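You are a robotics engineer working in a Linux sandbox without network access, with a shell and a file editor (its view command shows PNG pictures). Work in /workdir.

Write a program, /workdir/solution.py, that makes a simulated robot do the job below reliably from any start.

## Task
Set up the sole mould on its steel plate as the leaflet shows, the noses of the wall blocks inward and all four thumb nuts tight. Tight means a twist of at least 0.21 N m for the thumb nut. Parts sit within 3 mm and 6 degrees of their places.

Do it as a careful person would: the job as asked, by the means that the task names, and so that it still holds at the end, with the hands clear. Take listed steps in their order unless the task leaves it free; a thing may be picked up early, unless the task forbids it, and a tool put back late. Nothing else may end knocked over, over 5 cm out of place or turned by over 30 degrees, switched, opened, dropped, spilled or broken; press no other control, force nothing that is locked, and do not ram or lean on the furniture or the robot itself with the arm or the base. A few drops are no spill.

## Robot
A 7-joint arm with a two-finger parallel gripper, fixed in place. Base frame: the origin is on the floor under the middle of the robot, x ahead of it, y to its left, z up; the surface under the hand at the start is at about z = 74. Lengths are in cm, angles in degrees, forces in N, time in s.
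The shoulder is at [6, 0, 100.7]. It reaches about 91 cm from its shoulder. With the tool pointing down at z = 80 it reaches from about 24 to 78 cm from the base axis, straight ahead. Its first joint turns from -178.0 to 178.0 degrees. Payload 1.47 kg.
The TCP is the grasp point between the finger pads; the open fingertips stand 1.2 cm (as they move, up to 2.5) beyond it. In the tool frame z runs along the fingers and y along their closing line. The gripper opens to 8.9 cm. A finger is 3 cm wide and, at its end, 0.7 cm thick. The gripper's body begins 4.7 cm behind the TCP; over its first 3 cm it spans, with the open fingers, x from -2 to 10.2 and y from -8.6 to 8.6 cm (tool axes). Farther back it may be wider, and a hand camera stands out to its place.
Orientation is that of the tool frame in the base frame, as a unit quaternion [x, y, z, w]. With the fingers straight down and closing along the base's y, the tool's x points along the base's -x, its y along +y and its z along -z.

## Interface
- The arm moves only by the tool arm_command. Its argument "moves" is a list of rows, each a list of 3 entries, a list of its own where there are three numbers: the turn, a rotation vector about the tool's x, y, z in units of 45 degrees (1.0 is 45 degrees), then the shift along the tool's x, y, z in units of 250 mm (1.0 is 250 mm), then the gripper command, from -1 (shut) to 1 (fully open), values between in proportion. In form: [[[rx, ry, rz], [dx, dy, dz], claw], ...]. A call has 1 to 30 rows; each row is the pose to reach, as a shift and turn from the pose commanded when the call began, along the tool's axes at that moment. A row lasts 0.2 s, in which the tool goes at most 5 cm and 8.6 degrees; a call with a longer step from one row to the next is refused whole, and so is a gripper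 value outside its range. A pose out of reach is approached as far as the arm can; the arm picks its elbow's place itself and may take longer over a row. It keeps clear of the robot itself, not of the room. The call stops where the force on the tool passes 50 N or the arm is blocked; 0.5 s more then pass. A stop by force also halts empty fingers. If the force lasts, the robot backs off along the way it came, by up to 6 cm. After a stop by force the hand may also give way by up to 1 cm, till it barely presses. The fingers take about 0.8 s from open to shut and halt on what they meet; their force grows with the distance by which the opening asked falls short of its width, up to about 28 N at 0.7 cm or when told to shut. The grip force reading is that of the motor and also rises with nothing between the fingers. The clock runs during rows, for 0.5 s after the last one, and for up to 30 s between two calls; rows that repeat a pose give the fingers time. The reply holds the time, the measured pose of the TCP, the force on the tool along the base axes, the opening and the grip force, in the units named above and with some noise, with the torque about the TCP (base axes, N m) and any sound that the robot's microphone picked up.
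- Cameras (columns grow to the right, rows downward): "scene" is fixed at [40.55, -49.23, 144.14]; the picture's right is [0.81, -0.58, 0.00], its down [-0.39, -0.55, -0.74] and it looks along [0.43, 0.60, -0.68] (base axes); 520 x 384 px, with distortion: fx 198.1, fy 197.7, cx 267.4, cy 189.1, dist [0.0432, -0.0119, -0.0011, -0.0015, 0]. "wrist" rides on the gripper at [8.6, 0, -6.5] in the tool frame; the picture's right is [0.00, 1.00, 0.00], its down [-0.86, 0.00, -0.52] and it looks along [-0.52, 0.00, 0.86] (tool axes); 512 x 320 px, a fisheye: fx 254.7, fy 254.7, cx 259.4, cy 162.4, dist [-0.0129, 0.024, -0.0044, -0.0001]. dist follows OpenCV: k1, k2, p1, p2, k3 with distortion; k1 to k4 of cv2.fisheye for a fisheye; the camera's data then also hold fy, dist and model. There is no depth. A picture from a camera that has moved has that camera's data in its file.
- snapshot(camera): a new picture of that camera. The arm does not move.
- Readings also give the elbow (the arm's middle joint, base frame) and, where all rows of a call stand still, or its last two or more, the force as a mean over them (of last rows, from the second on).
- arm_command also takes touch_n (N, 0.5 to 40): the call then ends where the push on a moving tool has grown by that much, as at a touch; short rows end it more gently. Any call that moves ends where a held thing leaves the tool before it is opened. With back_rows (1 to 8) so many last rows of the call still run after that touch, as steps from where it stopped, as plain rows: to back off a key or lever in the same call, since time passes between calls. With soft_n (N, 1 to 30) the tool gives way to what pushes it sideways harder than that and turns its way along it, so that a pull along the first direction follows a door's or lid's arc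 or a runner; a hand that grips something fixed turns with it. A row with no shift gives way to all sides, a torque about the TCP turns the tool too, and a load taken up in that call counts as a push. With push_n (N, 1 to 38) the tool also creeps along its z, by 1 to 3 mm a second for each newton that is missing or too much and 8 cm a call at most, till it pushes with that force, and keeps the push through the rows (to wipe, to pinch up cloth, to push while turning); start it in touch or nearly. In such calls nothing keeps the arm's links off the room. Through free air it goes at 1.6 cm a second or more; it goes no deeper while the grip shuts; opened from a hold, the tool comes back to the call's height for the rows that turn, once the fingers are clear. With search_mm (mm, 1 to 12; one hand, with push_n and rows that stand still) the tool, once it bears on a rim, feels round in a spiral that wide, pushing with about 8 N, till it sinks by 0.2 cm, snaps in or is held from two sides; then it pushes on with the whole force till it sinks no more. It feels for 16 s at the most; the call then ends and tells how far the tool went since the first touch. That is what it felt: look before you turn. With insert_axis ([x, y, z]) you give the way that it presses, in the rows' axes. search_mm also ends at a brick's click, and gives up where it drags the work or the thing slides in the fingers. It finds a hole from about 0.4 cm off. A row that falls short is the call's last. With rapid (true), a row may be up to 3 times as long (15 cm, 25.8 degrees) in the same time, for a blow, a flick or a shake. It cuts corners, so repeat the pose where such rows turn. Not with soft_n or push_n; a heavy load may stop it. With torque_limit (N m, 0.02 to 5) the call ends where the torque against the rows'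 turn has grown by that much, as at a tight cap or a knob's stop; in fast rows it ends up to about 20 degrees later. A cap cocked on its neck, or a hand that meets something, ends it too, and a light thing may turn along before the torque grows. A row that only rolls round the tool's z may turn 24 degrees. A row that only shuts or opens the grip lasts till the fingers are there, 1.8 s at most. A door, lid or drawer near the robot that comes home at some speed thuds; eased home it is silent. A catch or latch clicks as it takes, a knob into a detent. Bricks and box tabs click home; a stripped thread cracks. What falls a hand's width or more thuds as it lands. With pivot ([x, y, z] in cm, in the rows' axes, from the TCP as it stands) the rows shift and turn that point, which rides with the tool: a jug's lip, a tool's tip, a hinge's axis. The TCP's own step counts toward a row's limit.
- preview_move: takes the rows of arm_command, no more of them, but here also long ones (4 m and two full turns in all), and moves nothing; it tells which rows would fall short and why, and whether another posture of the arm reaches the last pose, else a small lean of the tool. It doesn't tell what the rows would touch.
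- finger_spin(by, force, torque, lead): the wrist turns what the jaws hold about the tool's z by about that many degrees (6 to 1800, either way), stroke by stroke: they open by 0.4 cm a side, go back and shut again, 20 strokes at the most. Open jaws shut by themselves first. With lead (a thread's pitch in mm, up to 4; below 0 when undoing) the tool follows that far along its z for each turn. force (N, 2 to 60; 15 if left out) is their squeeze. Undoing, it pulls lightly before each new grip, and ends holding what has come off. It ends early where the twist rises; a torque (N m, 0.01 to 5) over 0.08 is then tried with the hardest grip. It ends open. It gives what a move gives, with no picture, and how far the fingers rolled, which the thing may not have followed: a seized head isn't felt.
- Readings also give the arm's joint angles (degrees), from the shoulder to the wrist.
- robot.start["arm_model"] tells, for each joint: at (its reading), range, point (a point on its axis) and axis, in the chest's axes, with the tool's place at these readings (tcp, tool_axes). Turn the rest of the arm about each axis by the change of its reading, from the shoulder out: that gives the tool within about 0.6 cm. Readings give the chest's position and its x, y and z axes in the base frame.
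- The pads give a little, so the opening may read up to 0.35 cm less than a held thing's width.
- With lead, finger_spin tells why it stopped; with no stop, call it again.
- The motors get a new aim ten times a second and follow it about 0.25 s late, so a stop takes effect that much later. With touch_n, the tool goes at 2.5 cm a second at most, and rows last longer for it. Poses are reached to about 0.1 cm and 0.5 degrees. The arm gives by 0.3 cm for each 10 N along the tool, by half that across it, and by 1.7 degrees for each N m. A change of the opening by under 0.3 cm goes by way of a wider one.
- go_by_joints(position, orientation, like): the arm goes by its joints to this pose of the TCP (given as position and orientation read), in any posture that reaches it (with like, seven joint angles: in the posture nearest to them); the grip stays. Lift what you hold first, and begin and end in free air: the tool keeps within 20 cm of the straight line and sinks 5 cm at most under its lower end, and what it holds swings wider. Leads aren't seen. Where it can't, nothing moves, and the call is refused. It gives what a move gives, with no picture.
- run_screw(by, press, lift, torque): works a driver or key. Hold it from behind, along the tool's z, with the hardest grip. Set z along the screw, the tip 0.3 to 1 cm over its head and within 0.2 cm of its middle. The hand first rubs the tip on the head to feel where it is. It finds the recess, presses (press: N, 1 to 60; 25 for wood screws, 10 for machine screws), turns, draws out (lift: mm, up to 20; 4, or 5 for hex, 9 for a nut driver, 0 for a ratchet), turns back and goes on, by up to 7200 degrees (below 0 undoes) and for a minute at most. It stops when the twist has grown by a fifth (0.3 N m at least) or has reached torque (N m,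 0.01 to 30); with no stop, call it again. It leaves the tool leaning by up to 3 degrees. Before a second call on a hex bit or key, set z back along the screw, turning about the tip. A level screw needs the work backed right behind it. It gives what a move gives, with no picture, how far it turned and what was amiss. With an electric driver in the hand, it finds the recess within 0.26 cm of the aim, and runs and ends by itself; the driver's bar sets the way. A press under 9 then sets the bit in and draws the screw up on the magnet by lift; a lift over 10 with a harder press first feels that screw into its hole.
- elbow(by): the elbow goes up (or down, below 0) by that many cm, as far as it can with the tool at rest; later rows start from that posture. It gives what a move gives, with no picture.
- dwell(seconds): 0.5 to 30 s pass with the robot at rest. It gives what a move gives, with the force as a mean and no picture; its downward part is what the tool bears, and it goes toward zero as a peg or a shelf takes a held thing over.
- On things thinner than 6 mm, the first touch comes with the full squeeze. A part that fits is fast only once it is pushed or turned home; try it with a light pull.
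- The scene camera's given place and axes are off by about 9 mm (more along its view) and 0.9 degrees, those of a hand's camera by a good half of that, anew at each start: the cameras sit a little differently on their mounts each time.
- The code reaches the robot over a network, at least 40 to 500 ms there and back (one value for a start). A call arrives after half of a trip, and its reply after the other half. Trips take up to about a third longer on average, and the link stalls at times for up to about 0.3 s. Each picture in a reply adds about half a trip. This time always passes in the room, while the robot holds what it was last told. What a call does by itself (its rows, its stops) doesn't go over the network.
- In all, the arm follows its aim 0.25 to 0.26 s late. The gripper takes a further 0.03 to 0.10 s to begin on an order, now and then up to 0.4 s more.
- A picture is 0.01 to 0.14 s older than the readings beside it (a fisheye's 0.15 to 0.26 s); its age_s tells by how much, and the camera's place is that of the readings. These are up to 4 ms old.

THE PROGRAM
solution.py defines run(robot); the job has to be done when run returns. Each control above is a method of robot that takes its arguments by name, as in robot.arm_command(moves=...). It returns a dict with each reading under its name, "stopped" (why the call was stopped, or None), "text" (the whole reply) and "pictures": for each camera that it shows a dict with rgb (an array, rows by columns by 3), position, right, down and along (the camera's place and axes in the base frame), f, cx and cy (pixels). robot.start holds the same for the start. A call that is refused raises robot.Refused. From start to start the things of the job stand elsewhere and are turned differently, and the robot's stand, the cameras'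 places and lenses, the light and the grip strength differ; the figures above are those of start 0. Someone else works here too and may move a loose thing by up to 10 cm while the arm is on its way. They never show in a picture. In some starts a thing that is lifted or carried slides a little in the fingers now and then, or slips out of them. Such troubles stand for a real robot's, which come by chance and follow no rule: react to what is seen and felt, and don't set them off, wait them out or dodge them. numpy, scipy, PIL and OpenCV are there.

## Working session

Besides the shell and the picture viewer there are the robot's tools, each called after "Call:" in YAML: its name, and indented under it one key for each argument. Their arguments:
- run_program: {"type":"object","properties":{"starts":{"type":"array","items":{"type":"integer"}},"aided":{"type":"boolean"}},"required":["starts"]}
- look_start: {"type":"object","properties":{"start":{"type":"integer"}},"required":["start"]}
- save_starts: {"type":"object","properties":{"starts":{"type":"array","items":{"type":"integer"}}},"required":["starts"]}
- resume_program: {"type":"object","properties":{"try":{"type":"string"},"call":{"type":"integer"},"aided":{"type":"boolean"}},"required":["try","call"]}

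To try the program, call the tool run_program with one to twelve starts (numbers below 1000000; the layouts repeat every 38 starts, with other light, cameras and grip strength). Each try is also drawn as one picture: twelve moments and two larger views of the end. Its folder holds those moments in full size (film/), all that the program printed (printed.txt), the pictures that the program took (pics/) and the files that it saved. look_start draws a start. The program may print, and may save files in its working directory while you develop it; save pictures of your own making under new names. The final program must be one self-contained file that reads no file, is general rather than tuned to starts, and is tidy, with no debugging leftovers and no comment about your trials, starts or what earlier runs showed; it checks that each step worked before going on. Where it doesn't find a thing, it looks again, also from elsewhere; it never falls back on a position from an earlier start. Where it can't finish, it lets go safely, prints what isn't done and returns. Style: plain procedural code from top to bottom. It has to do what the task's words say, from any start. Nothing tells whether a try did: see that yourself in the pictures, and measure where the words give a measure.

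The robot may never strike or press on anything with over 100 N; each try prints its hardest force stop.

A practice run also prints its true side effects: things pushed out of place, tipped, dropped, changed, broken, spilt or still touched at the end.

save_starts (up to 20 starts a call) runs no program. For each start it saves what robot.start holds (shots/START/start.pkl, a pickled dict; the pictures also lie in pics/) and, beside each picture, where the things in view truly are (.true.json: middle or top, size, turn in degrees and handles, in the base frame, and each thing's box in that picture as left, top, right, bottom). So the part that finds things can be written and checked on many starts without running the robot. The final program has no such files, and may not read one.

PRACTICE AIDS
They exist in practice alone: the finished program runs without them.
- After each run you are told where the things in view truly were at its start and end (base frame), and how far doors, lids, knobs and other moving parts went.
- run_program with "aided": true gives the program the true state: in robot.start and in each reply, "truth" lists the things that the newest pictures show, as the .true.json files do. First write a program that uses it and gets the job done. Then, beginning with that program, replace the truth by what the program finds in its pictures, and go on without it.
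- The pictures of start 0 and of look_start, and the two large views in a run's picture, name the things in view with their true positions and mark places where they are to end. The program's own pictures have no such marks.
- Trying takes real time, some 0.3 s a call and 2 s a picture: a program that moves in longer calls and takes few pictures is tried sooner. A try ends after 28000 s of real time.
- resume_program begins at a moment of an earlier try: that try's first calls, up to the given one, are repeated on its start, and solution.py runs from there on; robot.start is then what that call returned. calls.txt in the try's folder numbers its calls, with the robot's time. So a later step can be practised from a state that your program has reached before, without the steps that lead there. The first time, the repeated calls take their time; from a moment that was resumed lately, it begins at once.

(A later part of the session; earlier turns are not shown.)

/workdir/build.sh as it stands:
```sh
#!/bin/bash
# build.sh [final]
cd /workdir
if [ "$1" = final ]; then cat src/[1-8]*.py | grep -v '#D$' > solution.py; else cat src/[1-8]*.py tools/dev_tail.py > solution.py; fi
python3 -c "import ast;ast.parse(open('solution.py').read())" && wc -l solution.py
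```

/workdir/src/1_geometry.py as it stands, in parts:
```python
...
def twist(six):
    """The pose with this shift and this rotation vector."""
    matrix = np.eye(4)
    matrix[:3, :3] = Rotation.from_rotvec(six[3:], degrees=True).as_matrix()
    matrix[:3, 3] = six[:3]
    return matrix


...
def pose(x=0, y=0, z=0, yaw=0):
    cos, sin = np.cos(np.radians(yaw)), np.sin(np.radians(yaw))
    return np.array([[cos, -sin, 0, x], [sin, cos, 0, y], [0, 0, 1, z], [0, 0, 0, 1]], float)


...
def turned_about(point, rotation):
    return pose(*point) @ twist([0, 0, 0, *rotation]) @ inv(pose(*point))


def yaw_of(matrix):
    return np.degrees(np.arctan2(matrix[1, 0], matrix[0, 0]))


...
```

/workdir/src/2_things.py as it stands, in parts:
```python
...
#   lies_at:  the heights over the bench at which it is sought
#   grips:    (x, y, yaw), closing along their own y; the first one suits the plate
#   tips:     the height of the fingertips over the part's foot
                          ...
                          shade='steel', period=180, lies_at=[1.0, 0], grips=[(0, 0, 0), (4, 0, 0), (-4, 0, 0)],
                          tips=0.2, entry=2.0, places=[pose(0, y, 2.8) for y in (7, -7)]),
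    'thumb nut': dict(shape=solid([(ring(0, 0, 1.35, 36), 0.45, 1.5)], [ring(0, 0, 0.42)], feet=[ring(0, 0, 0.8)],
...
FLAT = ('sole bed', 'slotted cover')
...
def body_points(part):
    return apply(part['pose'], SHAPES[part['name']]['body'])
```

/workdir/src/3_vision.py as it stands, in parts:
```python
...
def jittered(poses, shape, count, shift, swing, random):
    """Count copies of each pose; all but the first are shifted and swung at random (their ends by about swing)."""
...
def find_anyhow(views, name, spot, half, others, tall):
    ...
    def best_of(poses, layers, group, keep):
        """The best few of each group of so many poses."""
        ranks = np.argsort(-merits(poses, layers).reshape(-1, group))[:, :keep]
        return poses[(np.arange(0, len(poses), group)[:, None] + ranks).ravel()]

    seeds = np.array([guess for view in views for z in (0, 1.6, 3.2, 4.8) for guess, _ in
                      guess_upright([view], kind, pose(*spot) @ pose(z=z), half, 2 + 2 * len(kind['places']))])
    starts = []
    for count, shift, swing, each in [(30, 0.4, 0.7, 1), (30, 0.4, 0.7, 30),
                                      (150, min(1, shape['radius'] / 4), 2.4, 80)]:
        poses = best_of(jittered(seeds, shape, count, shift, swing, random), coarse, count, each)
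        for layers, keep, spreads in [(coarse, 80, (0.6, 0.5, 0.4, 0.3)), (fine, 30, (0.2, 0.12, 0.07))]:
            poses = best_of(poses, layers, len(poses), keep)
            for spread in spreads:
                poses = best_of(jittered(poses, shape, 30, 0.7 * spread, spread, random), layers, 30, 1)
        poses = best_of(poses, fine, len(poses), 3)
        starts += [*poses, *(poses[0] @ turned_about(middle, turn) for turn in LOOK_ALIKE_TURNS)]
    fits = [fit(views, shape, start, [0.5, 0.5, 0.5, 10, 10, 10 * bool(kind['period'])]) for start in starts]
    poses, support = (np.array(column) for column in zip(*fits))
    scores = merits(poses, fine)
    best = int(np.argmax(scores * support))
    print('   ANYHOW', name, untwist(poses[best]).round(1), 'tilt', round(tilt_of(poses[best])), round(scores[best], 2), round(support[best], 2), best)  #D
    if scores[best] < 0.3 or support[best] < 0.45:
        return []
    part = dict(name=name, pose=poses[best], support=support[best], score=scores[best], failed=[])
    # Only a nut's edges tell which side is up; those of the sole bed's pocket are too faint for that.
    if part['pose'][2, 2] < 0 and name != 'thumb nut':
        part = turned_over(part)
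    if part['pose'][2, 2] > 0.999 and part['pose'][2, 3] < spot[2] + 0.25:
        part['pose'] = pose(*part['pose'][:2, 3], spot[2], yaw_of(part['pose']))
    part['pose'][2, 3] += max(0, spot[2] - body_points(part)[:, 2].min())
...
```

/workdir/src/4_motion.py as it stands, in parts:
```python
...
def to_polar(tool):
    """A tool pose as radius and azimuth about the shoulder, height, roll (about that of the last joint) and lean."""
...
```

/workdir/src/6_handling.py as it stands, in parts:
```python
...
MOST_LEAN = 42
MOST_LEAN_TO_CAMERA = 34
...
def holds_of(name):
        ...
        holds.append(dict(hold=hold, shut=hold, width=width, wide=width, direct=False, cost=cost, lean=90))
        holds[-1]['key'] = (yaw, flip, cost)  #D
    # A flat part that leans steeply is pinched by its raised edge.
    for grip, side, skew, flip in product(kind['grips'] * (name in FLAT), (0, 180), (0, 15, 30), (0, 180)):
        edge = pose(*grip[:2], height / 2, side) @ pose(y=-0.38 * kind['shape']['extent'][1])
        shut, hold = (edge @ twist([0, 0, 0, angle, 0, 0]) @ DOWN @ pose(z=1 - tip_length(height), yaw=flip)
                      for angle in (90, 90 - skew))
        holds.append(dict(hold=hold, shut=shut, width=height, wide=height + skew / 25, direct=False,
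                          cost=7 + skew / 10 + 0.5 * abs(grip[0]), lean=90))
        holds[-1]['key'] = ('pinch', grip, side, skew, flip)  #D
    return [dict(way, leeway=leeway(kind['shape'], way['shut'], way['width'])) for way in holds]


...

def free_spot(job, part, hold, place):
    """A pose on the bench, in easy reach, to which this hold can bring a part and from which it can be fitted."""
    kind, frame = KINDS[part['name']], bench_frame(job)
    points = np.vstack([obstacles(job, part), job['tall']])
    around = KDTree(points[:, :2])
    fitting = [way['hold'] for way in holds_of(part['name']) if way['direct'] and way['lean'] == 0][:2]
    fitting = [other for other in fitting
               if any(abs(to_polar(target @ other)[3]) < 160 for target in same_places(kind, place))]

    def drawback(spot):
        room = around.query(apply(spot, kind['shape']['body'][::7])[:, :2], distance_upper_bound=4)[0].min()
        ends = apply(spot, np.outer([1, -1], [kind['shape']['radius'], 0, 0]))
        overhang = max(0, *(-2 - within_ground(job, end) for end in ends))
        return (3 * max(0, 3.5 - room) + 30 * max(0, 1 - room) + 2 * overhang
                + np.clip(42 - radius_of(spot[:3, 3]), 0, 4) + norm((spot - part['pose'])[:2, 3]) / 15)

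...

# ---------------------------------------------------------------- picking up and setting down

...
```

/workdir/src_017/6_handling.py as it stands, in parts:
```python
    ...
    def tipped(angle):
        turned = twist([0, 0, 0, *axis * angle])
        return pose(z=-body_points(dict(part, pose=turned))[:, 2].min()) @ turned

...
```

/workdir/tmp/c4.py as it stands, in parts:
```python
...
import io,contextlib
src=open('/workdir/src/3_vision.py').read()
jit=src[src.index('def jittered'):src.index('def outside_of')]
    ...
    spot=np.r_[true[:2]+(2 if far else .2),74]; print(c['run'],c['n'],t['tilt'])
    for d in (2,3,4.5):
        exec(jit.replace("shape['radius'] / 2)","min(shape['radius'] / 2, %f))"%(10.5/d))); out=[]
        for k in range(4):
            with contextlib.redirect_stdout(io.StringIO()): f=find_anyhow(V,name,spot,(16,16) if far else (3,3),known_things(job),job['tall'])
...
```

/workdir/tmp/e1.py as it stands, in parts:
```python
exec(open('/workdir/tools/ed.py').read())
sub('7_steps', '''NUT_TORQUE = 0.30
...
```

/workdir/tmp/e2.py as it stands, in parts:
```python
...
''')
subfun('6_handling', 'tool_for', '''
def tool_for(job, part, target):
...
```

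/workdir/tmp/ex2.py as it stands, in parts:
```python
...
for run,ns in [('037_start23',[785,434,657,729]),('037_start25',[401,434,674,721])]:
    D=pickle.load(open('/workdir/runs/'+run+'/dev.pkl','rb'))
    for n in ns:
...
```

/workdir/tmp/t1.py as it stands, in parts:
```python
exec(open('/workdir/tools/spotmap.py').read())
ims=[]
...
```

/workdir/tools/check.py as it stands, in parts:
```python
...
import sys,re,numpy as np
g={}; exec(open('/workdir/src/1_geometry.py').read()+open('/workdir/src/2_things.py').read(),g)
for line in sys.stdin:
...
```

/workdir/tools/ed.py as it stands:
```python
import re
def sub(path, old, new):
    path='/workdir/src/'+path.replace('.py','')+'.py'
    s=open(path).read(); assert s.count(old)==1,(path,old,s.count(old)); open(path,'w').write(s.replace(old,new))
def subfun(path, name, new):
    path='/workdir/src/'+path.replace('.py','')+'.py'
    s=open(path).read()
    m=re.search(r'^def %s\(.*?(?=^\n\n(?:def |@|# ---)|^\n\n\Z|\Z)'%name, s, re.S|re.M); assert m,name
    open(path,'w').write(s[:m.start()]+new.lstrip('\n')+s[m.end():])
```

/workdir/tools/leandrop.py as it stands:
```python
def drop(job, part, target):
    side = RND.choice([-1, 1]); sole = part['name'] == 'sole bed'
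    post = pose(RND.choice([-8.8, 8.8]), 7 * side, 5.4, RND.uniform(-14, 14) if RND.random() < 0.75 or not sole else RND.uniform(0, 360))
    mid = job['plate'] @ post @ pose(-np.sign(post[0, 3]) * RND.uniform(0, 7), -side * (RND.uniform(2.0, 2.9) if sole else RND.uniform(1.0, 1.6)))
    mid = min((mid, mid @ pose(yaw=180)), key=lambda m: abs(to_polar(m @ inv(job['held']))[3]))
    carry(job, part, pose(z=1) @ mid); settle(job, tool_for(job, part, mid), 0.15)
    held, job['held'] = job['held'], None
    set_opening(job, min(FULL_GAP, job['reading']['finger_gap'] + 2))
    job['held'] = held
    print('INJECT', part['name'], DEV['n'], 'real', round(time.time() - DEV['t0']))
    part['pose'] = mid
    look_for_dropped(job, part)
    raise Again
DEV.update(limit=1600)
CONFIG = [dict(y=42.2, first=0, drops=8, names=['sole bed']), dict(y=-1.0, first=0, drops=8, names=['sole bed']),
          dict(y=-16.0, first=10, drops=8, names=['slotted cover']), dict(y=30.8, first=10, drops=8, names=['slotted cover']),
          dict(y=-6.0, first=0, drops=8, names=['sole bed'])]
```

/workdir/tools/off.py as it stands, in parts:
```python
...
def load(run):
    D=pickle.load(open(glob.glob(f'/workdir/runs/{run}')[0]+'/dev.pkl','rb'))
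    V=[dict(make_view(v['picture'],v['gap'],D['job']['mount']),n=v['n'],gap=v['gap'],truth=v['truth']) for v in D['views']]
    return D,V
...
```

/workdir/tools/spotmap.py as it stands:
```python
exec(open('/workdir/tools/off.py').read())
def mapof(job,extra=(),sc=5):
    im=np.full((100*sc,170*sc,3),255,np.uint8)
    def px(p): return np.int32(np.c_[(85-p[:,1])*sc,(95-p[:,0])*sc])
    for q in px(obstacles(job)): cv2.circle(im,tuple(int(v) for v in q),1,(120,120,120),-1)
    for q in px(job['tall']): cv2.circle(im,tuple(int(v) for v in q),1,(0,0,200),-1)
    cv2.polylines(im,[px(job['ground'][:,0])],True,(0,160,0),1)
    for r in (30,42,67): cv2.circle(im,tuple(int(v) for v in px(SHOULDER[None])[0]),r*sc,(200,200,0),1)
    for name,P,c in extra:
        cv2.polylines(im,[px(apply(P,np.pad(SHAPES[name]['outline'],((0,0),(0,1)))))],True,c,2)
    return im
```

```bash
cd /workdir && grep -h "ANYHOW s" runs/03[3-7]_*/log.txt | awk '{print $2, $(NF-1)}' | sort | awk '{a[$1]=a[$1]" "$2} END {for (k in a) print k, substr(a[k],1,200)}'; grep -h -B3 "FOUND sole.* 0\.[456][0-9]* [0-9]* TRUE" runs/03[3-7]_*/log.txt | grep -v FIND | cut -c1-160 | head -30
```

```text
slotted  0.43 0.43 0.46 0.46 0.52 0.65 0.7 0.73 0.74 0.74 0.74 0.74 0.75 0.75 0.76 0.76 0.76 0.77 0.77 0.78 0.78 0.78 0.78 0.78 0.78 0.78 0.79 0.79 0.79 0.8 0.8 0.81 0.83 0.84 0.84 0.84 0.85 0.85 0.85 0.85 0.
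sole  0.33 0.65 0.69 0.75 0.75 0.75 0.75 0.76 0.76 0.76 0.77 0.77 0.77 0.77 0.77 0.77 0.78 0.78 0.78 0.78 0.78 0.78 0.79 0.79 0.79 0.8 0.8 0.8 0.8 0.8 0.8 0.8 0.81 0.81 0.81 0.81 0.81 0.81 0.81 0.81 0.82 0
   untwine [-10.  27. -34.  95.  17.  64.  95.] [-37.  27.   0.  95.   0.  62. 106.] [-36.  23.  -2.  95.   1.  62. 105.] 648
   ANYHOW sole bed [ 55.1 -32.2  77.2 153.7   4.5   3.9] tilt 26 0.54 0.65 13
   FOUND sole bed [ 55.1 -32.5  76.6] tilt 26 0.65 649 TRUE [-0.  -0.  -0.2] yaw 0 tilt 32
--
   ANYHOW sole bed [  51.6   -9.    78.3 -104.1 -114.5   30.3] tilt 31 0.56 0.69 13
   FOUND sole bed [51.3 -9.  77.8] tilt 31 0.69 71 TRUE [-0.  -0.1 -0. ] yaw 0 tilt 31
```

```bash
cd /workdir && cat > tmp/e.py <<'EOF'
exec(open('/workdir/tools/ed.py').read())
sub('3_vision','''    for count, shift, swing, each in [(30, 0.4, 0.7, 1), (30, 0.4, 0.7, 30),
                                      (150, min(1, shape['radius'] / 4), 2.4, 80)]:
        poses = best_of(jittered(seeds, shape, count, shift, swing, random), coarse, count, each)
''','''    searches = [(30, 0.4, 0.7, 1), (30, 0.4, 0.7, 30), (150, min(1, shape['radius'] / 4), 2.4, 80)]
    for roll, (count, shift, swing, each) in product(kind.get('rolls', [0]), searches):
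        rolled = seeds @ turned_about(middle, (roll, 0, 0))
        poses = best_of(jittered(rolled, shape, count, shift, swing, random), coarse, count, each)
''')
sub('3_vision',"support[best] < 0.45:","support[best] < (0.6 if name in FLAT else 0.45):")
sub('2_things',"#   grips:    (x","#   rolls:    the turns about its length from which it is sought after a fall\n#   grips:    (x")
sub('2_things',"tips=0.2, entry=2.0, places","rolls=[0, 50, -50], tips=0.2, entry=2.0, places")
sub('6_handling',"cost=7 + skew / 10","cost=3 + skew / 10")
EOF
python3 tmp/e.py; sed -i 's/for d in (2,3,4.5)/for d in (2,)/; s/range(4)/range(3)/' tmp/c4.py; export OMP_NUM_THREADS=1 OPENBLAS_NUM_THREADS=1; time (python3 tmp/c4.py 0 > tmp/o0.txt & python3 tmp/c4.py 1 > tmp/o1.txt; wait); cat tmp/o0.txt tmp/o1.txt
```

```text
037_start23 785 50
   2 [(2.3, 0.62), (0.4, 0.66), (0.0, 0.81)]
037_start23 657 42
   2 [(0.1, 0.91), (0.1, 0.91), (0.1, 0.91)]
037_start25 401 55
   2 [None, None, None]
037_start25 674 40
   2 [(2.9, 0.74), (2.7, 0.76), (2.7, 0.74)]
037_start23 434 41
   2 [(0.1, 0.89), (0.1, 0.89), (0.1, 0.89)]
037_start23 729 43
   2 [(0.0, 0.93), (0.0, 0.93), (0.0, 0.93)]
037_start25 434 55
   2 [(0.1, 0.8), (0.1, 0.84), (0.1, 0.79)]
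037_start25 721 40
   2 [(2.7, 0.72), (2.7, 0.74), (2.8, 0.71)]
real	2m43.704s
user	5m9.534s
sys	0m7.601s
```

```bash
cd /workdir && cat > tmp/t3.py <<'EOF'
exec(open('/workdir/tools/spotmap.py').read())
import re
src=open('/workdir/src_032/6_handling.py').read()
exec(src[src.index('def free_spot'):src.index('# ---------------------------------------------------------------- picking')].replace('def free_spot','def old_spot'))
ims=[]
for run in sorted(glob.glob('/workdir/runs/032_*'))[int(sys.argv[1])::2]:
    L=[l for l in open(run+'/log.txt') if ' fetch ' in l]
    if not L: continue
    D=pickle.load(open(run+'/dev.pkl','rb'))
    for l in L[:4]:
        n=int(l.split()[-1]); name=l[:l.index(' [')]; xyz=np.array(l[l.index('[')+1:l.index(']')].split(),float)
        job=dict(D['points'][max(k for k in D['points'] if k<=n)])
        v=next(v for v in D['views'] if v['n']>n and v['held'] is not None); job['reading']=dict(finger_gap=v['gap']); held=v['held']
        part=min((p for p in job['loose'] if p['name']==name),key=lambda p:norm(p['pose'][:3,3]-xyz))
        fingers=held[2,:3]; axis=np.cross(fingers,[0,0,-1]); axis/=norm(axis)+1e-9
        lean=0 if abs(held[1,2])>.7 else MOST_LEAN if held[0,2]>0 else MOST_LEAN_TO_CAMERA
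        tip=max(0,np.degrees(np.arccos(-fingers[2].clip(-1,1)))-lean)
        turned=twist([0,0,0,*axis*(tip if tip<109 else 180)]); tipped=pose(z=-body_points(dict(part,pose=turned))[:,2].min())@turned
        out=[]
        for f in (old_spot,free_spot):
            t=time.time(); s=f(job,part,tipped@inv(held),job['plate']@job['to do'][0][1]); out.append(s)
            print(run[-8:],name[:6],n,f.__name__,s[:2,3].round(1),round(yaw_of(s)),to_polar(s@tipped@inv(held)).round(),round(time.time()-t,1),flush=True)
    del D
EOF
export OMP_NUM_THREADS=1 OPENBLAS_NUM_THREADS=1; time (python3 tmp/t3.py 0 > tmp/o0.txt & python3 tmp/t3.py 1 > tmp/o1.txt; wait); cat tmp/o0.txt tmp/o1.txt
```

```text
_start40 arch p 64 old_spot [22.7 63.2] -14 [ 65.  75.  77.  -1.   0. -18.] 2.9
_start40 arch p 64 free_spot [22.7 63.2] -14 [ 65.  75.  77.  -1.   0. -18.] 3.1
_start40 toe pa 130 old_spot [46.6 12.3] 61 [ 38.  18.  77. 140. -27.  32.] 1.9
_start40 toe pa 130 free_spot [46.6  8.8] 91 [ 38.   9.  77. 101. -41.   8.] 3.2
_start40 red wa 198 old_spot [71.4  5.7] -89 [ 66.   5.  77.  94. -42.   3.] 2.7
_start40 red wa 198 free_spot [71.4  5.7] -89 [ 66.   5.  77.  94. -42.   3.] 3.0
_start51 toe pa 131 old_spot [27.7 37.4] 27 [40. 56. 77. -2. -0. -6.] 3.9
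_start51 toe pa 131 free_spot [28.9 35.1] 27 [39. 53. 77. -6.  0. -6.] 4.4
_start51 blue w 250 old_spot [25.2 64.2] -63 [ 67.  74.  77.  47. -22. -20.] 3.4
_start51 blue w 250 free_spot [25.2 64.2] -63 [ 67.  74.  77.  47. -22. -20.] 4.2
_start51 thumb  464 old_spot [21.9 59.7] 87 [62. 75. 77.  3.  1. 18.] 3.7
_start51 thumb  464 free_spot [21.9 59.7] 87 [62. 75. 77.  3.  1. 18.] 3.8
_start74 toe pa 115 old_spot [47.9 12.3] -90 [ 43.  10.  77. -79.  24.  -5.] 2.0
_start74 toe pa 115 free_spot [47.9 12.3] -90 [ 43.  10.  77. -79.  24.  -5.] 3.2
_start74 red wa 206 old_spot [72.7  5.1] -30 [ 67.   4.  77.  35. -14. -19.] 2.9
_start74 red wa 206 free_spot [72.7  5.1] -30 [ 67.   4.  77.  35. -14. -19.] 3.3
_start71 toe pa 106 old_spot [28.9 59.3] -47 [ 62.  65.  77. -68.  39. -15.] 2.9
_start71 toe pa 106 free_spot [45.3  9.4] -32 [  44.    9.   77. -139.   27.   32.] 3.5
_start71 blue w 236 old_spot [60.8 -3.4] -137 [55. -4. 78. 42.  0.  0.] 3.2
_start71 blue w 236 free_spot [60.8 -3.4] -137 [55. -4. 78. 42.  0.  0.] 3.3
real	0m52.723s
user	1m5.121s
sys	0m0.242s
```

```bash
cd /workdir && cat > tmp/e.py <<'EOF'
exec(open('/workdir/tools/ed.py').read())
sub('6_handling',"[kind['shape']['radius'], 0, 0]","[kind['shape']['extent'][0], 0, 0]")
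EOF
python3 tmp/e.py; sed -i 's/DEV.update(limit=1600)/DEV.update(limit=1150)/' tools/leandrop.py; ./build.sh && cat tools/droptest.py tools/leandrop.py >> solution.py && python3 -c "import ast;ast.parse(open('/workdir/solution.py').read())"
```

```text
1582 solution.py
```

Call:
run_program:
  starts: [21,28,25]
  aided: true

```text
start 21: the program ran to its end; ended at 1155 s after 506 calls; force stops 0; side effects: none; picture: runs/038_start21/film.png
truly, at the start (base frame, cm): mould plate middle [52.7, -1.0, 77.1], turned 106.0 degrees; sole bed middle [29.2, -2.7, 74.6], turned 92.0 degrees; arch pad middle [30.3, 12.7, 74.7], turned 62.0 degrees; heel pad middle [57.9, 36.6, 75.4], turned -57.0 degrees; toe pad middle [61.3, -38.6, 75.4], turned 10.0 degrees; red wall block middle [39.8, -28.5, 75.4], turned 173.0 degrees; blue wall block middle [45.6, -38.0, 75.4], turned 175.0 degrees; green wall block middle [29.7, -40.4, 75.4], turned -102.0 degrees; slotted cover middle [56.0, -25.8, 75.4], turned 12.0 degrees; red wall block middle [28.3, 32.0, 75.4], turned -93.0 degrees; blue wall block middle [45.9, 43.1, 75.4], turned -103.0 degrees; green wall block middle [35.7, 37.2, 75.4], turned 91.0 degrees; slotted cover middle [47.6, 25.9, 75.4], turned -1.0 degrees; thumb nut middle [48.0, 35.1, 74.7], turned 53.0 degrees; thumb nut middle [35.0, 46.7, 74.7], turned 130.0 degrees; thumb nut middle [39.2, -42.9, 74.7], turned -50.0 degrees
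truly, at the end (base frame, cm): mould plate middle [52.7, -1.0, 77.1], turned 106.0 degrees; sole bed middle [48.1, 0.5, 78.2], turned 105.0 degrees; arch pad middle [30.3, 12.7, 74.7], turned 62.0 degrees; heel pad middle [57.9, 36.6, 75.4], turned -57.0 degrees; toe pad middle [61.3, -38.6, 75.4], turned 10.0 degrees; red wall block middle [39.8, -28.5, 75.4], turned 173.0 degrees; blue wall block middle [45.6, -38.0, 75.4], turned 175.0 degrees; green wall block middle [29.7, -40.4, 75.4], turned -102.0 degrees; slotted cover middle [56.0, -25.8, 75.4], turned 12.0 degrees; red wall block middle [28.3, 32.0, 75.4], turned -93.0 degrees; blue wall block middle [45.9, 43.1, 75.4], turned -103.0 degrees; green wall block middle [35.7, 37.2, 75.4], turned 91.0 degrees; slotted cover middle [47.6, 25.9, 75.4], turned -1.0 degrees; thumb nut middle [48.0, 35.1, 74.7], turned 53.0 degrees; thumb nut middle [35.0, 46.7, 74.7], turned 130.0 degrees; thumb nut middle [39.2, -42.9, 74.7], turned -50.0 degrees
end
real 1204 s, cpu 386 s, 506 calls

start 28: the program ran to its end; ended at 1290 s after 479 calls; force stops 0; side effects: none; picture: runs/038_start28/film.png
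truly, at the start (base frame, cm): mould plate middle [50.4, -6.0, 77.1], turned -92.0 degrees; sole bed middle [30.9, 3.1, 74.6], turned 86.0 degrees; arch pad middle [32.6, 21.9, 74.7], turned -137.0 degrees; heel pad middle [57.1, 36.6, 75.4], turned -134.0 degrees; toe pad middle [63.9, -49.3, 75.4], turned 112.0 degrees; red wall block middle [38.8, -43.6, 75.4], turned -87.0 degrees; blue wall block middle [50.8, -40.0, 75.4], turned -178.0 degrees; green wall block middle [48.5, -48.5, 75.4], turned 179.0 degrees; slotted cover middle [57.1, -29.7, 75.4], turned 2.0 degrees; red wall block middle [46.9, 30.3, 75.4], turned 2.0 degrees; blue wall block middle [37.5, 33.3, 75.4], turned -174.0 degrees; green wall block middle [29.3, 31.2, 75.4], turned -99.0 degrees; slotted cover middle [50.2, 18.8, 75.4], turned -10.0 degrees; thumb nut middle [37.3, 45.1, 74.7], turned 51.0 degrees; thumb nut middle [25.5, 21.9, 74.7], turned 57.0 degrees; thumb nut middle [37.8, -36.6, 74.7], turned -28.0 degrees
truly, at the end (base frame, cm): mould plate middle [50.4, -6.0, 77.1], turned -92.0 degrees; sole bed middle [55.2, 0.6, 78.8], turned 122.0 degrees; arch pad middle [32.6, 21.9, 74.7], turned -137.0 degrees; heel pad middle [57.1, 36.6, 75.4], turned -134.0 degrees; toe pad middle [63.9, -49.3, 75.4], turned 112.0 degrees; red wall block middle [38.8, -43.6, 75.4], turned -87.0 degrees; blue wall block middle [50.8, -40.0, 75.4], turned -178.0 degrees; green wall block middle [48.5, -48.5, 75.4], turned 179.0 degrees; slotted cover middle [57.1, -29.7, 75.4], turned 2.0 degrees; red wall block middle [46.9, 30.3, 75.4], turned 2.0 degrees; blue wall block middle [37.5, 33.3, 75.4], turned -174.0 degrees; green wall block middle [29.3, 31.2, 75.4], turned -99.0 degrees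; slotted cover middle [50.2, 18.8, 75.4], turned -10.0 degrees; thumb nut middle [37.3, 45.1, 74.7], turned 51.0 degrees; thumb nut middle [25.5, 21.9, 74.7], turned 57.0 degrees; thumb nut middle [37.2, -26.7, 74.7], turned -174.0 degrees
end
real 1260 s, cpu 362 s, 479 calls

start 25: the program ran to its end; ended at 1157 s after 511 calls; force stops 0; side effects: none; picture: runs/038_start25/film.png
truly, at the start (base frame, cm): mould plate middle [46.4, 30.8, 77.1], turned -45.0 degrees; sole bed middle [39.1, 13.7, 74.6], turned -36.0 degrees; arch pad middle [16.3, 45.2, 74.7], turned -75.0 degrees; heel pad middle [25.4, 65.3, 75.4], turned 157.0 degrees; toe pad middle [80.2, 11.2, 75.4], turned 76.0 degrees; red wall block middle [56.6, -2.9, 75.4], turned 22.0 degrees; blue wall block middle [59.8, -11.3, 75.4], turned -7.0 degrees; green wall block middle [67.7, -7.4, 75.4], turned 95.0 degrees; slotted cover middle [67.3, 14.2, 75.4], turned 40.0 degrees; red wall block middle [6.9, 63.7, 75.4], turned 179.0 degrees; blue wall block middle [21.5, 54.5, 75.4], turned 33.0 degrees; green wall block middle [10.3, 53.5, 75.4], turned 166.0 degrees; slotted cover middle [33.1, 50.6, 75.4], turned 56.0 degrees; thumb nut middle [33.4, 60.9, 74.7], turned 134.0 degrees; thumb nut middle [21.3, 39.3, 74.7], turned 44.0 degrees; thumb nut middle [64.4, 33.4, 74.7], turned -159.0 degrees
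truly, at the end (base frame, cm): mould plate middle [46.4, 30.8, 77.1], turned -45.0 degrees; sole bed middle [46.3, 30.8, 76.0], turned -45.0 degrees; arch pad middle [45.0, 32.0, 76.6], turned 135.0 degrees; heel pad middle [38.0, 39.1, 76.8], turned -44.0 degrees; toe pad middle [54.6, 22.6, 76.8], turned -46.0 degrees; red wall block middle [47.5, 38.5, 76.8], turned -45.0 degrees; blue wall block middle [42.1, 26.6, 76.8], turned 135.0 degrees; green wall block middle [54.2, 32.2, 76.8], turned -46.0 degrees; slotted cover middle [45.8, 38.1, 78.6], turned -49.0 degrees; red wall block middle [38.8, 29.7, 76.8], turned 135.0 degrees; blue wall block middle [50.7, 35.2, 76.8], turned -45.0 degrees; green wall block middle [45.0, 22.9, 76.8], turned 134.0 degrees; slotted cover middle [33.1, 50.6, 75.4], turned 56.0 degrees; thumb nut middle [33.4, 60.9, 74.7], turned 134.0 degrees; thumb nut middle [21.3, 39.3, 74.7], turned 44.0 degrees; thumb nut middle [64.4, 33.4, 74.7], turned -159.0 degrees
end
real 1211 s, cpu 312 s, 511 calls
```

```bash
cd /workdir; for s in 21 28 25; do echo "## $s"; grep -v "measure\|FIND\|at grasp\|untwine" runs/038_start$s/log.txt | sed -n '/=====/,$p' | cut -c1-130 | grep -v "slipped\|SLIPPED\|UPRIGHT\|   held\|   hold\|ANYHOW"; done
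```

```text
## 21
===== sole bed
sole bed [29.3 -2.7 74. ] r 23.4 tilt 0 ((-2.7, 0, 0), 0, 0, 0, 0) 0.1 direct 43
INJECT sole bed 57 real 116
   FOUND sole bed [47.3  4.6 77.9] tilt 20 0.75 71 TRUE [-0.  -0.  -0.1] yaw 0 tilt 20
sole bed [47.1  4.6 77.3] r 41.3 tilt 20 ((-2.7, 0, 0), 0, 0, 0, 0) 15.4 fetch 71
   set down [-0.01  0.03  0.03  0.21 -0.5   0.06] 0 [ 31. -11.  77.  62.   0.   0.] 87
sole bed [35.2 -3.4 74. ] r 29.4 tilt 0 ((-2.7, 0, 0), 0, 0, 0, 0) 0.1 direct 89
INJECT sole bed 103 real 222
   FOUND sole bed [62.4 13.2 76.8] tilt 28 0.83 117 TRUE [ 0.  0. -0.] yaw -0 tilt 27
sole bed [62.1 13.2 76.3] r 57.6 tilt 28 ((1, 0, 0), 0, 36, 0, 0) 27.0 fetch 117
   set down [-0.05  0.1   0.07  0.47  0.21  0.11] 0 [  28.  -11.   77. -132.   27.   23.] 135
sole bed [32.8 -4.1 74. ] r 27.1 tilt 0 ((-2.7, 0, 0), 180, 0, 0, 0) 0.3 direct 137
INJECT sole bed 153 real 318
   FOUND sole bed [47.2  2.3 77.9] tilt 22 0.76 167 TRUE [-0.  0. -0.] yaw 1 tilt 22
sole bed [46.9  2.3 77.3] r 41.0 tilt 22 ((1, 0, 0), 180, 0, 0, 0) 17.2 fetch 167
   set down [-0.03  0.14  0.01  0.14  0.23  0.29] 0 [30. -8. 76. 65.  0.  0.] 182
sole bed [35.2 -3.4 74. ] r 29.4 tilt 0 ((-2.7, 0, 0), 0, 0, 0, 0) 0.3 direct 184
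INJECT sole bed 201 real 425
   FOUND sole bed [ 51.3 -11.2  78.3] tilt 45 0.83 215 TRUE [-0.  -0.  -0.1] yaw -0 tilt 44
sole bed [ 50.9 -11.1  77.8] r 46.2 tilt 45 ('pinch', (-8, 0, 0), 180, 30, 180) 24.7 fetch 215
   set down [-0.13  0.3   0.14 -0.09  0.06  0.15] 58 [ 30.  -1.  81. -90.   2.  32.] 231
   FOUND sole bed [34.6 -8.  74.7] tilt 0 0.88 249 TRUE [-0.  -0.  -0.1] yaw -0 tilt 0
sole bed [34.6 -8.  74. ] r 29.7 tilt 0 ((-2.7, 0, 0), 0, 0, 0, 0) 0.3 direct 249
INJECT sole bed 268 real 568
   FOUND sole bed [58.1 -6.3 77.8] tilt 23 0.82 282 TRUE [-0.1  0.  -0. ] yaw 0 tilt 23
sole bed [58.3 -6.3 77.2] r 52.7 tilt 23 ((-8, 0, 0), 0, -24, 0, 0) 21.6 fetch 282
   set down [ 0.2   0.07  0.09  0.22 -0.6  -0.08] 0 [ 37. -29.  77.  16.   9.  33.] 299
sole bed [ 32.4 -12.   74. ] r 29.0 tilt 0 ((-2.7, 0, 0), 0, 0, 0, 0) 0.0 direct 301
INJECT sole bed 315 real 693
   FOUND sole bed [59.5 -7.5 78.9] tilt 48 0.88 329 TRUE [-0.1  0.  -0.1] yaw -0 tilt 49
sole bed [59.9 -7.5 78.4] r 54.5 tilt 48 ('pinch', (-2.7, 0, 0), 0, 30, 0) 21.5 fetch 329
   set down [ 0.04  0.54 -0.29 -0.1  -0.24  0.01] 58 [ 30. -29.  80.  90.  -0.  32.] 344
   FOUND sole bed [ 32.1 -12.   74.7] tilt 0 0.93 361 TRUE [ 0.   0.1 -0.1] yaw 0 tilt 0
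sole bed [ 32.1 -12.   74. ] r 28.8 tilt 0 ((-2.7, 0, 0), 0, 0, 0, 0) 0.2 direct 361
INJECT sole bed 376 real 872
   FOUND sole bed [58.3 -4.  78.1] tilt 16 0.89 391 TRUE [-0.1  0.1 -0.1] yaw -0 tilt 16
sole bed [58.5 -4.1 77.4] r 52.7 tilt 16 ((1, 0, 0), 0, -12, 0, 0) 16.9 fetch 391
   set down [-0.1  -0.01  0.04  0.15  0.14 -0.03] 0 [ 28. -24.  76.  21.   4.  11.] 406
sole bed [ 32.4 -12.   74. ] r 29.0 tilt 0 ((-2.7, 0, 0), 0, 0, 0, 0) 0.0 direct 408
INJECT sole bed 422 real 997
   FOUND sole bed [54.   5.6 77.6] tilt 11 0.84 436 TRUE [-0. -0.  0.] yaw 0 tilt 10
sole bed [54.1  5.7 76.9] r 48.4 tilt 11 ((1, 0, 0), 180, 0, 0, 0) 14.9 fetch 436
   set down [-0.   -0.06  0.11  0.03  0.04 -0.11] 0 [30. -8. 76. 66. -0.  0.] 453
sole bed [35.2 -3.4 74. ] r 29.4 tilt 0 ((-2.7, 0, 0), 0, 0, 0, 0) 0.3 direct 455
   set down [-0.03  0.1   0.05  0.05 -0.25  0.07] 0 [ 30. -11.  77.  63.   1.   0.] 473
===== sole bed
sole bed [35.2 -3.4 74. ] r 29.4 tilt 0 ((-2.7, 0, 0), 0, 0, 0, 0) 0.1 direct 475
INJECT sole bed 491 real 1149
   FOUND sole bed [48.1  0.5 78.2] tilt 44 0.8 505 TRUE [-0. -0. -0.] yaw -0 tilt 44
end
## 28
===== sole bed
sole bed [30.8  3.1 74. ] r 25.0 tilt 0 ((-2.7, 0, 0), 180, 0, 0, 0) 0.2 direct 42
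INJECT sole bed 56 real 133
   FOUND sole bed [45.3 -9.6 78.4] tilt 48 0.84 70 TRUE [-0.1  0.   0. ] yaw 0 tilt 47
sole bed [44.8 -9.6 78. ] r 40.0 tilt 48 ((-2.7, 0, 0), 0, 24, 0, -18) 38.5 fetch 70
   set down [-0.08 -0.06  0.54 -0.23 -0.12  0.05] 0 [ 28. -16.  78.  77. -23.  -5.] 88
sole bed [32.8 -5.3 74. ] r 27.4 tilt 0 ((-2.7, 0, 0), 0, 0, 0, 0) 0.2 direct 90
   FOUND sole bed [32.5 -5.4 74.6] tilt 0 0.91 110 TRUE [ 0.  -0.1 -0. ] yaw -0 tilt 0
sole bed [32.5 -5.4 74. ] r 27.0 tilt 0 ((-2.7, 0, 0), 180, 0, 0, 0) 6.9 direct 110
INJECT sole bed 127 real 286
   FOUND sole bed [ 46.5 -10.6  78.5] tilt 50 0.91 141 TRUE [-0.1  0.1  0. ] yaw 0 tilt 50
sole bed [ 46.  -10.5  78.1] r 41.4 tilt 50 ('pinch', (1, 0, 0), 0, 30, 180) 20.3 fetch 141
   set down [ 0.03 -0.34  0.2   0.06 -0.12  0.19] 60 [ 28.  -4.  80. -92.  -0.  32.] 155
   FOUND sole bed [34.6 -2.9 74.6] tilt 0 0.93 171 TRUE [-0.  -0.1 -0. ] yaw 0 tilt 0
sole bed [34.6 -2.9 74. ] r 28.8 tilt 0 ((-2.7, 0, 0), 0, 0, 0, 0) 0.2 direct 171
INJECT sole bed 185 real 424
   FOUND sole bed [43.5 -0.3 78.1] tilt 24 0.81 199 TRUE [-0.1  0.1 -0. ] yaw 0 tilt 23
sole bed [43.3 -0.1 77.5] r 37.3 tilt 24 ((-2.7, 0, 0), 0, 0, 0, 0) 20.4 fetch 199
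   set down [ 0.03  0.04  0.02  0.15 -0.06  0.12] 0 [ 28.  12.  77. -76.  -0.  -0.] 213
sole bed [33.1  2.2 74. ] r 27.2 tilt 0 ((-2.7, 0, 0), 0, 0, 0, 0) 0.2 direct 215
INJECT sole bed 229 real 529
   FOUND sole bed [ 54.4 -12.5  78.8] tilt 38 0.89 243 TRUE [-0.  -0.  -0.1] yaw 0 tilt 39
sole bed [ 54.8 -12.5  78.3] r 50.4 tilt 38 ('pinch', (1, 0, 0), 0, 30, 0) 22.4 fetch 243
   set down [-0.06 -0.35  0.27  0.02 -0.18  0.18] 58 [28. -4. 81. 86. -7. 32.] 257
   FOUND sole bed [34.7 -3.4 74.6] tilt 0 0.94 275 TRUE [-0.  -0.1 -0. ] yaw -0 tilt 0
sole bed [34.7 -3.4 74. ] r 28.9 tilt 0 ((-2.7, 0, 0), 0, 0, 0, 0) 0.2 direct 275
   FOUND sole bed [31.7  2.8 74.6] tilt 0 0.93 297 TRUE [-0.  -0.1 -0. ] yaw -0 tilt 0
sole bed [31.7  2.8 74. ] r 25.9 tilt 0 ((-2.7, 0, 0), 180, 0, 0, 0) 0.2 direct 297
INJECT sole bed 313 real 767
   FOUND sole bed [ 42.6 -18.2  77.6] tilt 31 0.86 327 TRUE [0.1 0.  0. ] yaw 0 tilt 31
sole bed [ 42.8 -17.9  77. ] r 40.9 tilt 31 ((-8, 0, 0), 180, 0, 0, 0) 21.0 fetch 327
   set down [-0.01  0.01 -0.21 -0.13 -0.16  0.25] 0 [ 27. -10.  76.  82. -10.  -1.] 345
sole bed [ 32.6 -12.8  74. ] r 29.5 tilt 0 ((-2.7, 0, 0), 180, 0, 0, 0) 0.2 direct 347
INJECT sole bed 361 real 919
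   FOUND sole bed [52.1  1.8 78.5] tilt 42 0.89 376 TRUE [-0. -0. -0.] yaw 0 tilt 42
sole bed [52.4  1.5 78. ] r 46.4 tilt 42 ('pinch', (1, 0, 0), 0, 30, 180) 21.7 fetch 376
   set down [ 0.03 -0.28  0.2  -0.18 -0.09  0.07] 58 [ 28.  -3.  81. -93.  -2.  32.] 389
   FOUND sole bed [34.8 -2.7 74.6] tilt 0 0.94 405 TRUE [-0.  -0.1 -0. ] yaw 0 tilt 0
sole bed [34.8 -2.7 74. ] r 28.9 tilt 0 ((-2.7, 0, 0), 0, 0, 0, 0) 0.2 direct 405
INJECT sole bed 420 real 1082
   FOUND sole bed [ 45.8 -11.4  78.9] tilt 38 0.84 434 TRUE [-0.1 -0.1 -0. ] yaw -0 tilt 37
sole bed [ 45.4 -11.5  78.3] r 41.0 tilt 38 ((-8, 0, 0), 0, 0, 0, 0) 22.1 fetch 434
   set down [-0.08  0.02  0.01  0.02  0.28 -0.16] 0 [ 32. -35.  77.  57.  -0.  -0.] 449
sole bed [ 32.7 -10.3  74. ] r 28.6 tilt 0 ((-2.7, 0, 0), 0, 0, 0, 0) 0.2 direct 451
INJECT sole bed 464 real 1201
   FOUND sole bed [55.1  0.6 78.8] tilt 32 0.86 478 TRUE [-0.  -0.1 -0. ] yaw -0 tilt 32
end
## 25
===== slotted cover
slotted cover [67.3 14.3 75. ] r 62.9 tilt 0 ((0, 0, 0), 180, 0, 0, 0) 0.1 direct 281
INJECT slotted cover 297 real 470
   FOUND slotted cover [55.4 30.  79.6] tilt 48 0.81 314 TRUE [-0.1 -0.   0. ] yaw -0 tilt 49
slotted cover [55.7 30.2 79.3] r 58.1 tilt 48 ('pinch', (0, 0, 0), 0, 30, 0) 20.2 fetch 314
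   set down [-0.09  0.16 -0.25  0.04  0.43  0.19] 58 [ 43.   7.  78.  69. -12.  30.] 330
   FOUND slotted cover [48.9  4.8 74.4] tilt 0 0.91 349 TRUE [ 0. -0.  0.] yaw -0 tilt 0
slotted cover [48.9  4.8 74. ] r 43.1 tilt 0 ((0, 0, 0), 0, 0, 0, 0) 0.1 direct 349
INJECT slotted cover 364 real 666
   FOUND slotted cover [48.1 37.8 78.6] tilt 0 0.88 380 TRUE [-0.1  0.   0. ] yaw 0 tilt 0
slotted cover [48.1 37.8 78.2] r 56.5 tilt 0 ((0, 0, 0), 0, 0, 0, 0) 0.3 direct 380
INJECT slotted cover 392 real 785
   FOUND slotted cover [47.6 22.1 79.6] tilt 41 0.87 406 TRUE [ 0. -0. -0.] yaw 0 tilt 43
slotted cover [47.4 21.9 79.3] r 46.9 tilt 41 ((4, 0, 0), 0, -6, 0, 0) 22.7 fetch 406
   set down [ 0.08  0.09  0.07  0.11  0.18 -0.16] 0 [45.  1. 77.  1.  0.  6.] 421
slotted cover [55.3  0.8 74. ] r 49.3 tilt 0 ((0, 0, 0), 0, 0, 0, 0) 0.1 direct 423
INJECT slotted cover 439 real 945
   FOUND slotted cover [45.6 24.6 78.6] tilt 1 0.88 453 TRUE [ 0.   0.1 -0. ] yaw 0 tilt 0
slotted cover [45.6 24.6 78.2] r 46.6 tilt 1 ((0, 0, 0), 0, 6, 0, 0) 1.8 direct 453
INJECT slotted cover 467 real 1044
   FOUND slotted cover [52.5 33.6 78.6] tilt 1 0.89 482 TRUE [-0. -0.  0.] yaw -0 tilt 0
slotted cover [52.5 33.6 78.2] r 57.4 tilt 1 ((0, 0, 0), 0, 0, 0, 0) 1.2 direct 482
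INJECT slotted cover 496 real 1140
   FOUND slotted cover [45.8 38.1 78.6] tilt 0 0.88 510 TRUE [-0. -0. -0.] yaw -0 tilt 0
end
```

```bash
cd /workdir && ./build.sh final && awk 'length>120' solution.py; grep -n "print(\|DEV\|#D\|traceback\|open(" solution.py; python3 -m pyflakes solution.py 2>&1 | head; rm -rf src_039; cp -r src src_039; cp solution.py tmp/final_039.py; python3 -c "
import importlib.util as u; s=u.spec_from_file_location('s','/workdir/solution.py'); m=u.module_from_spec(s); s.loader.exec_module(m); print('imports ok')"
```

```text
1505 solution.py
1446:    print(f"The {part['name']} slipped out of the fingers; looking for it.")
1502:        print('The mould is set up and its four thumb nuts are tight.')
1504:        print(f'Stopped: {trouble}. Not fitted: {", ".join(name for name, _ in job["to do"])}.')
python3.13: No module named pyflakes
imports ok
```

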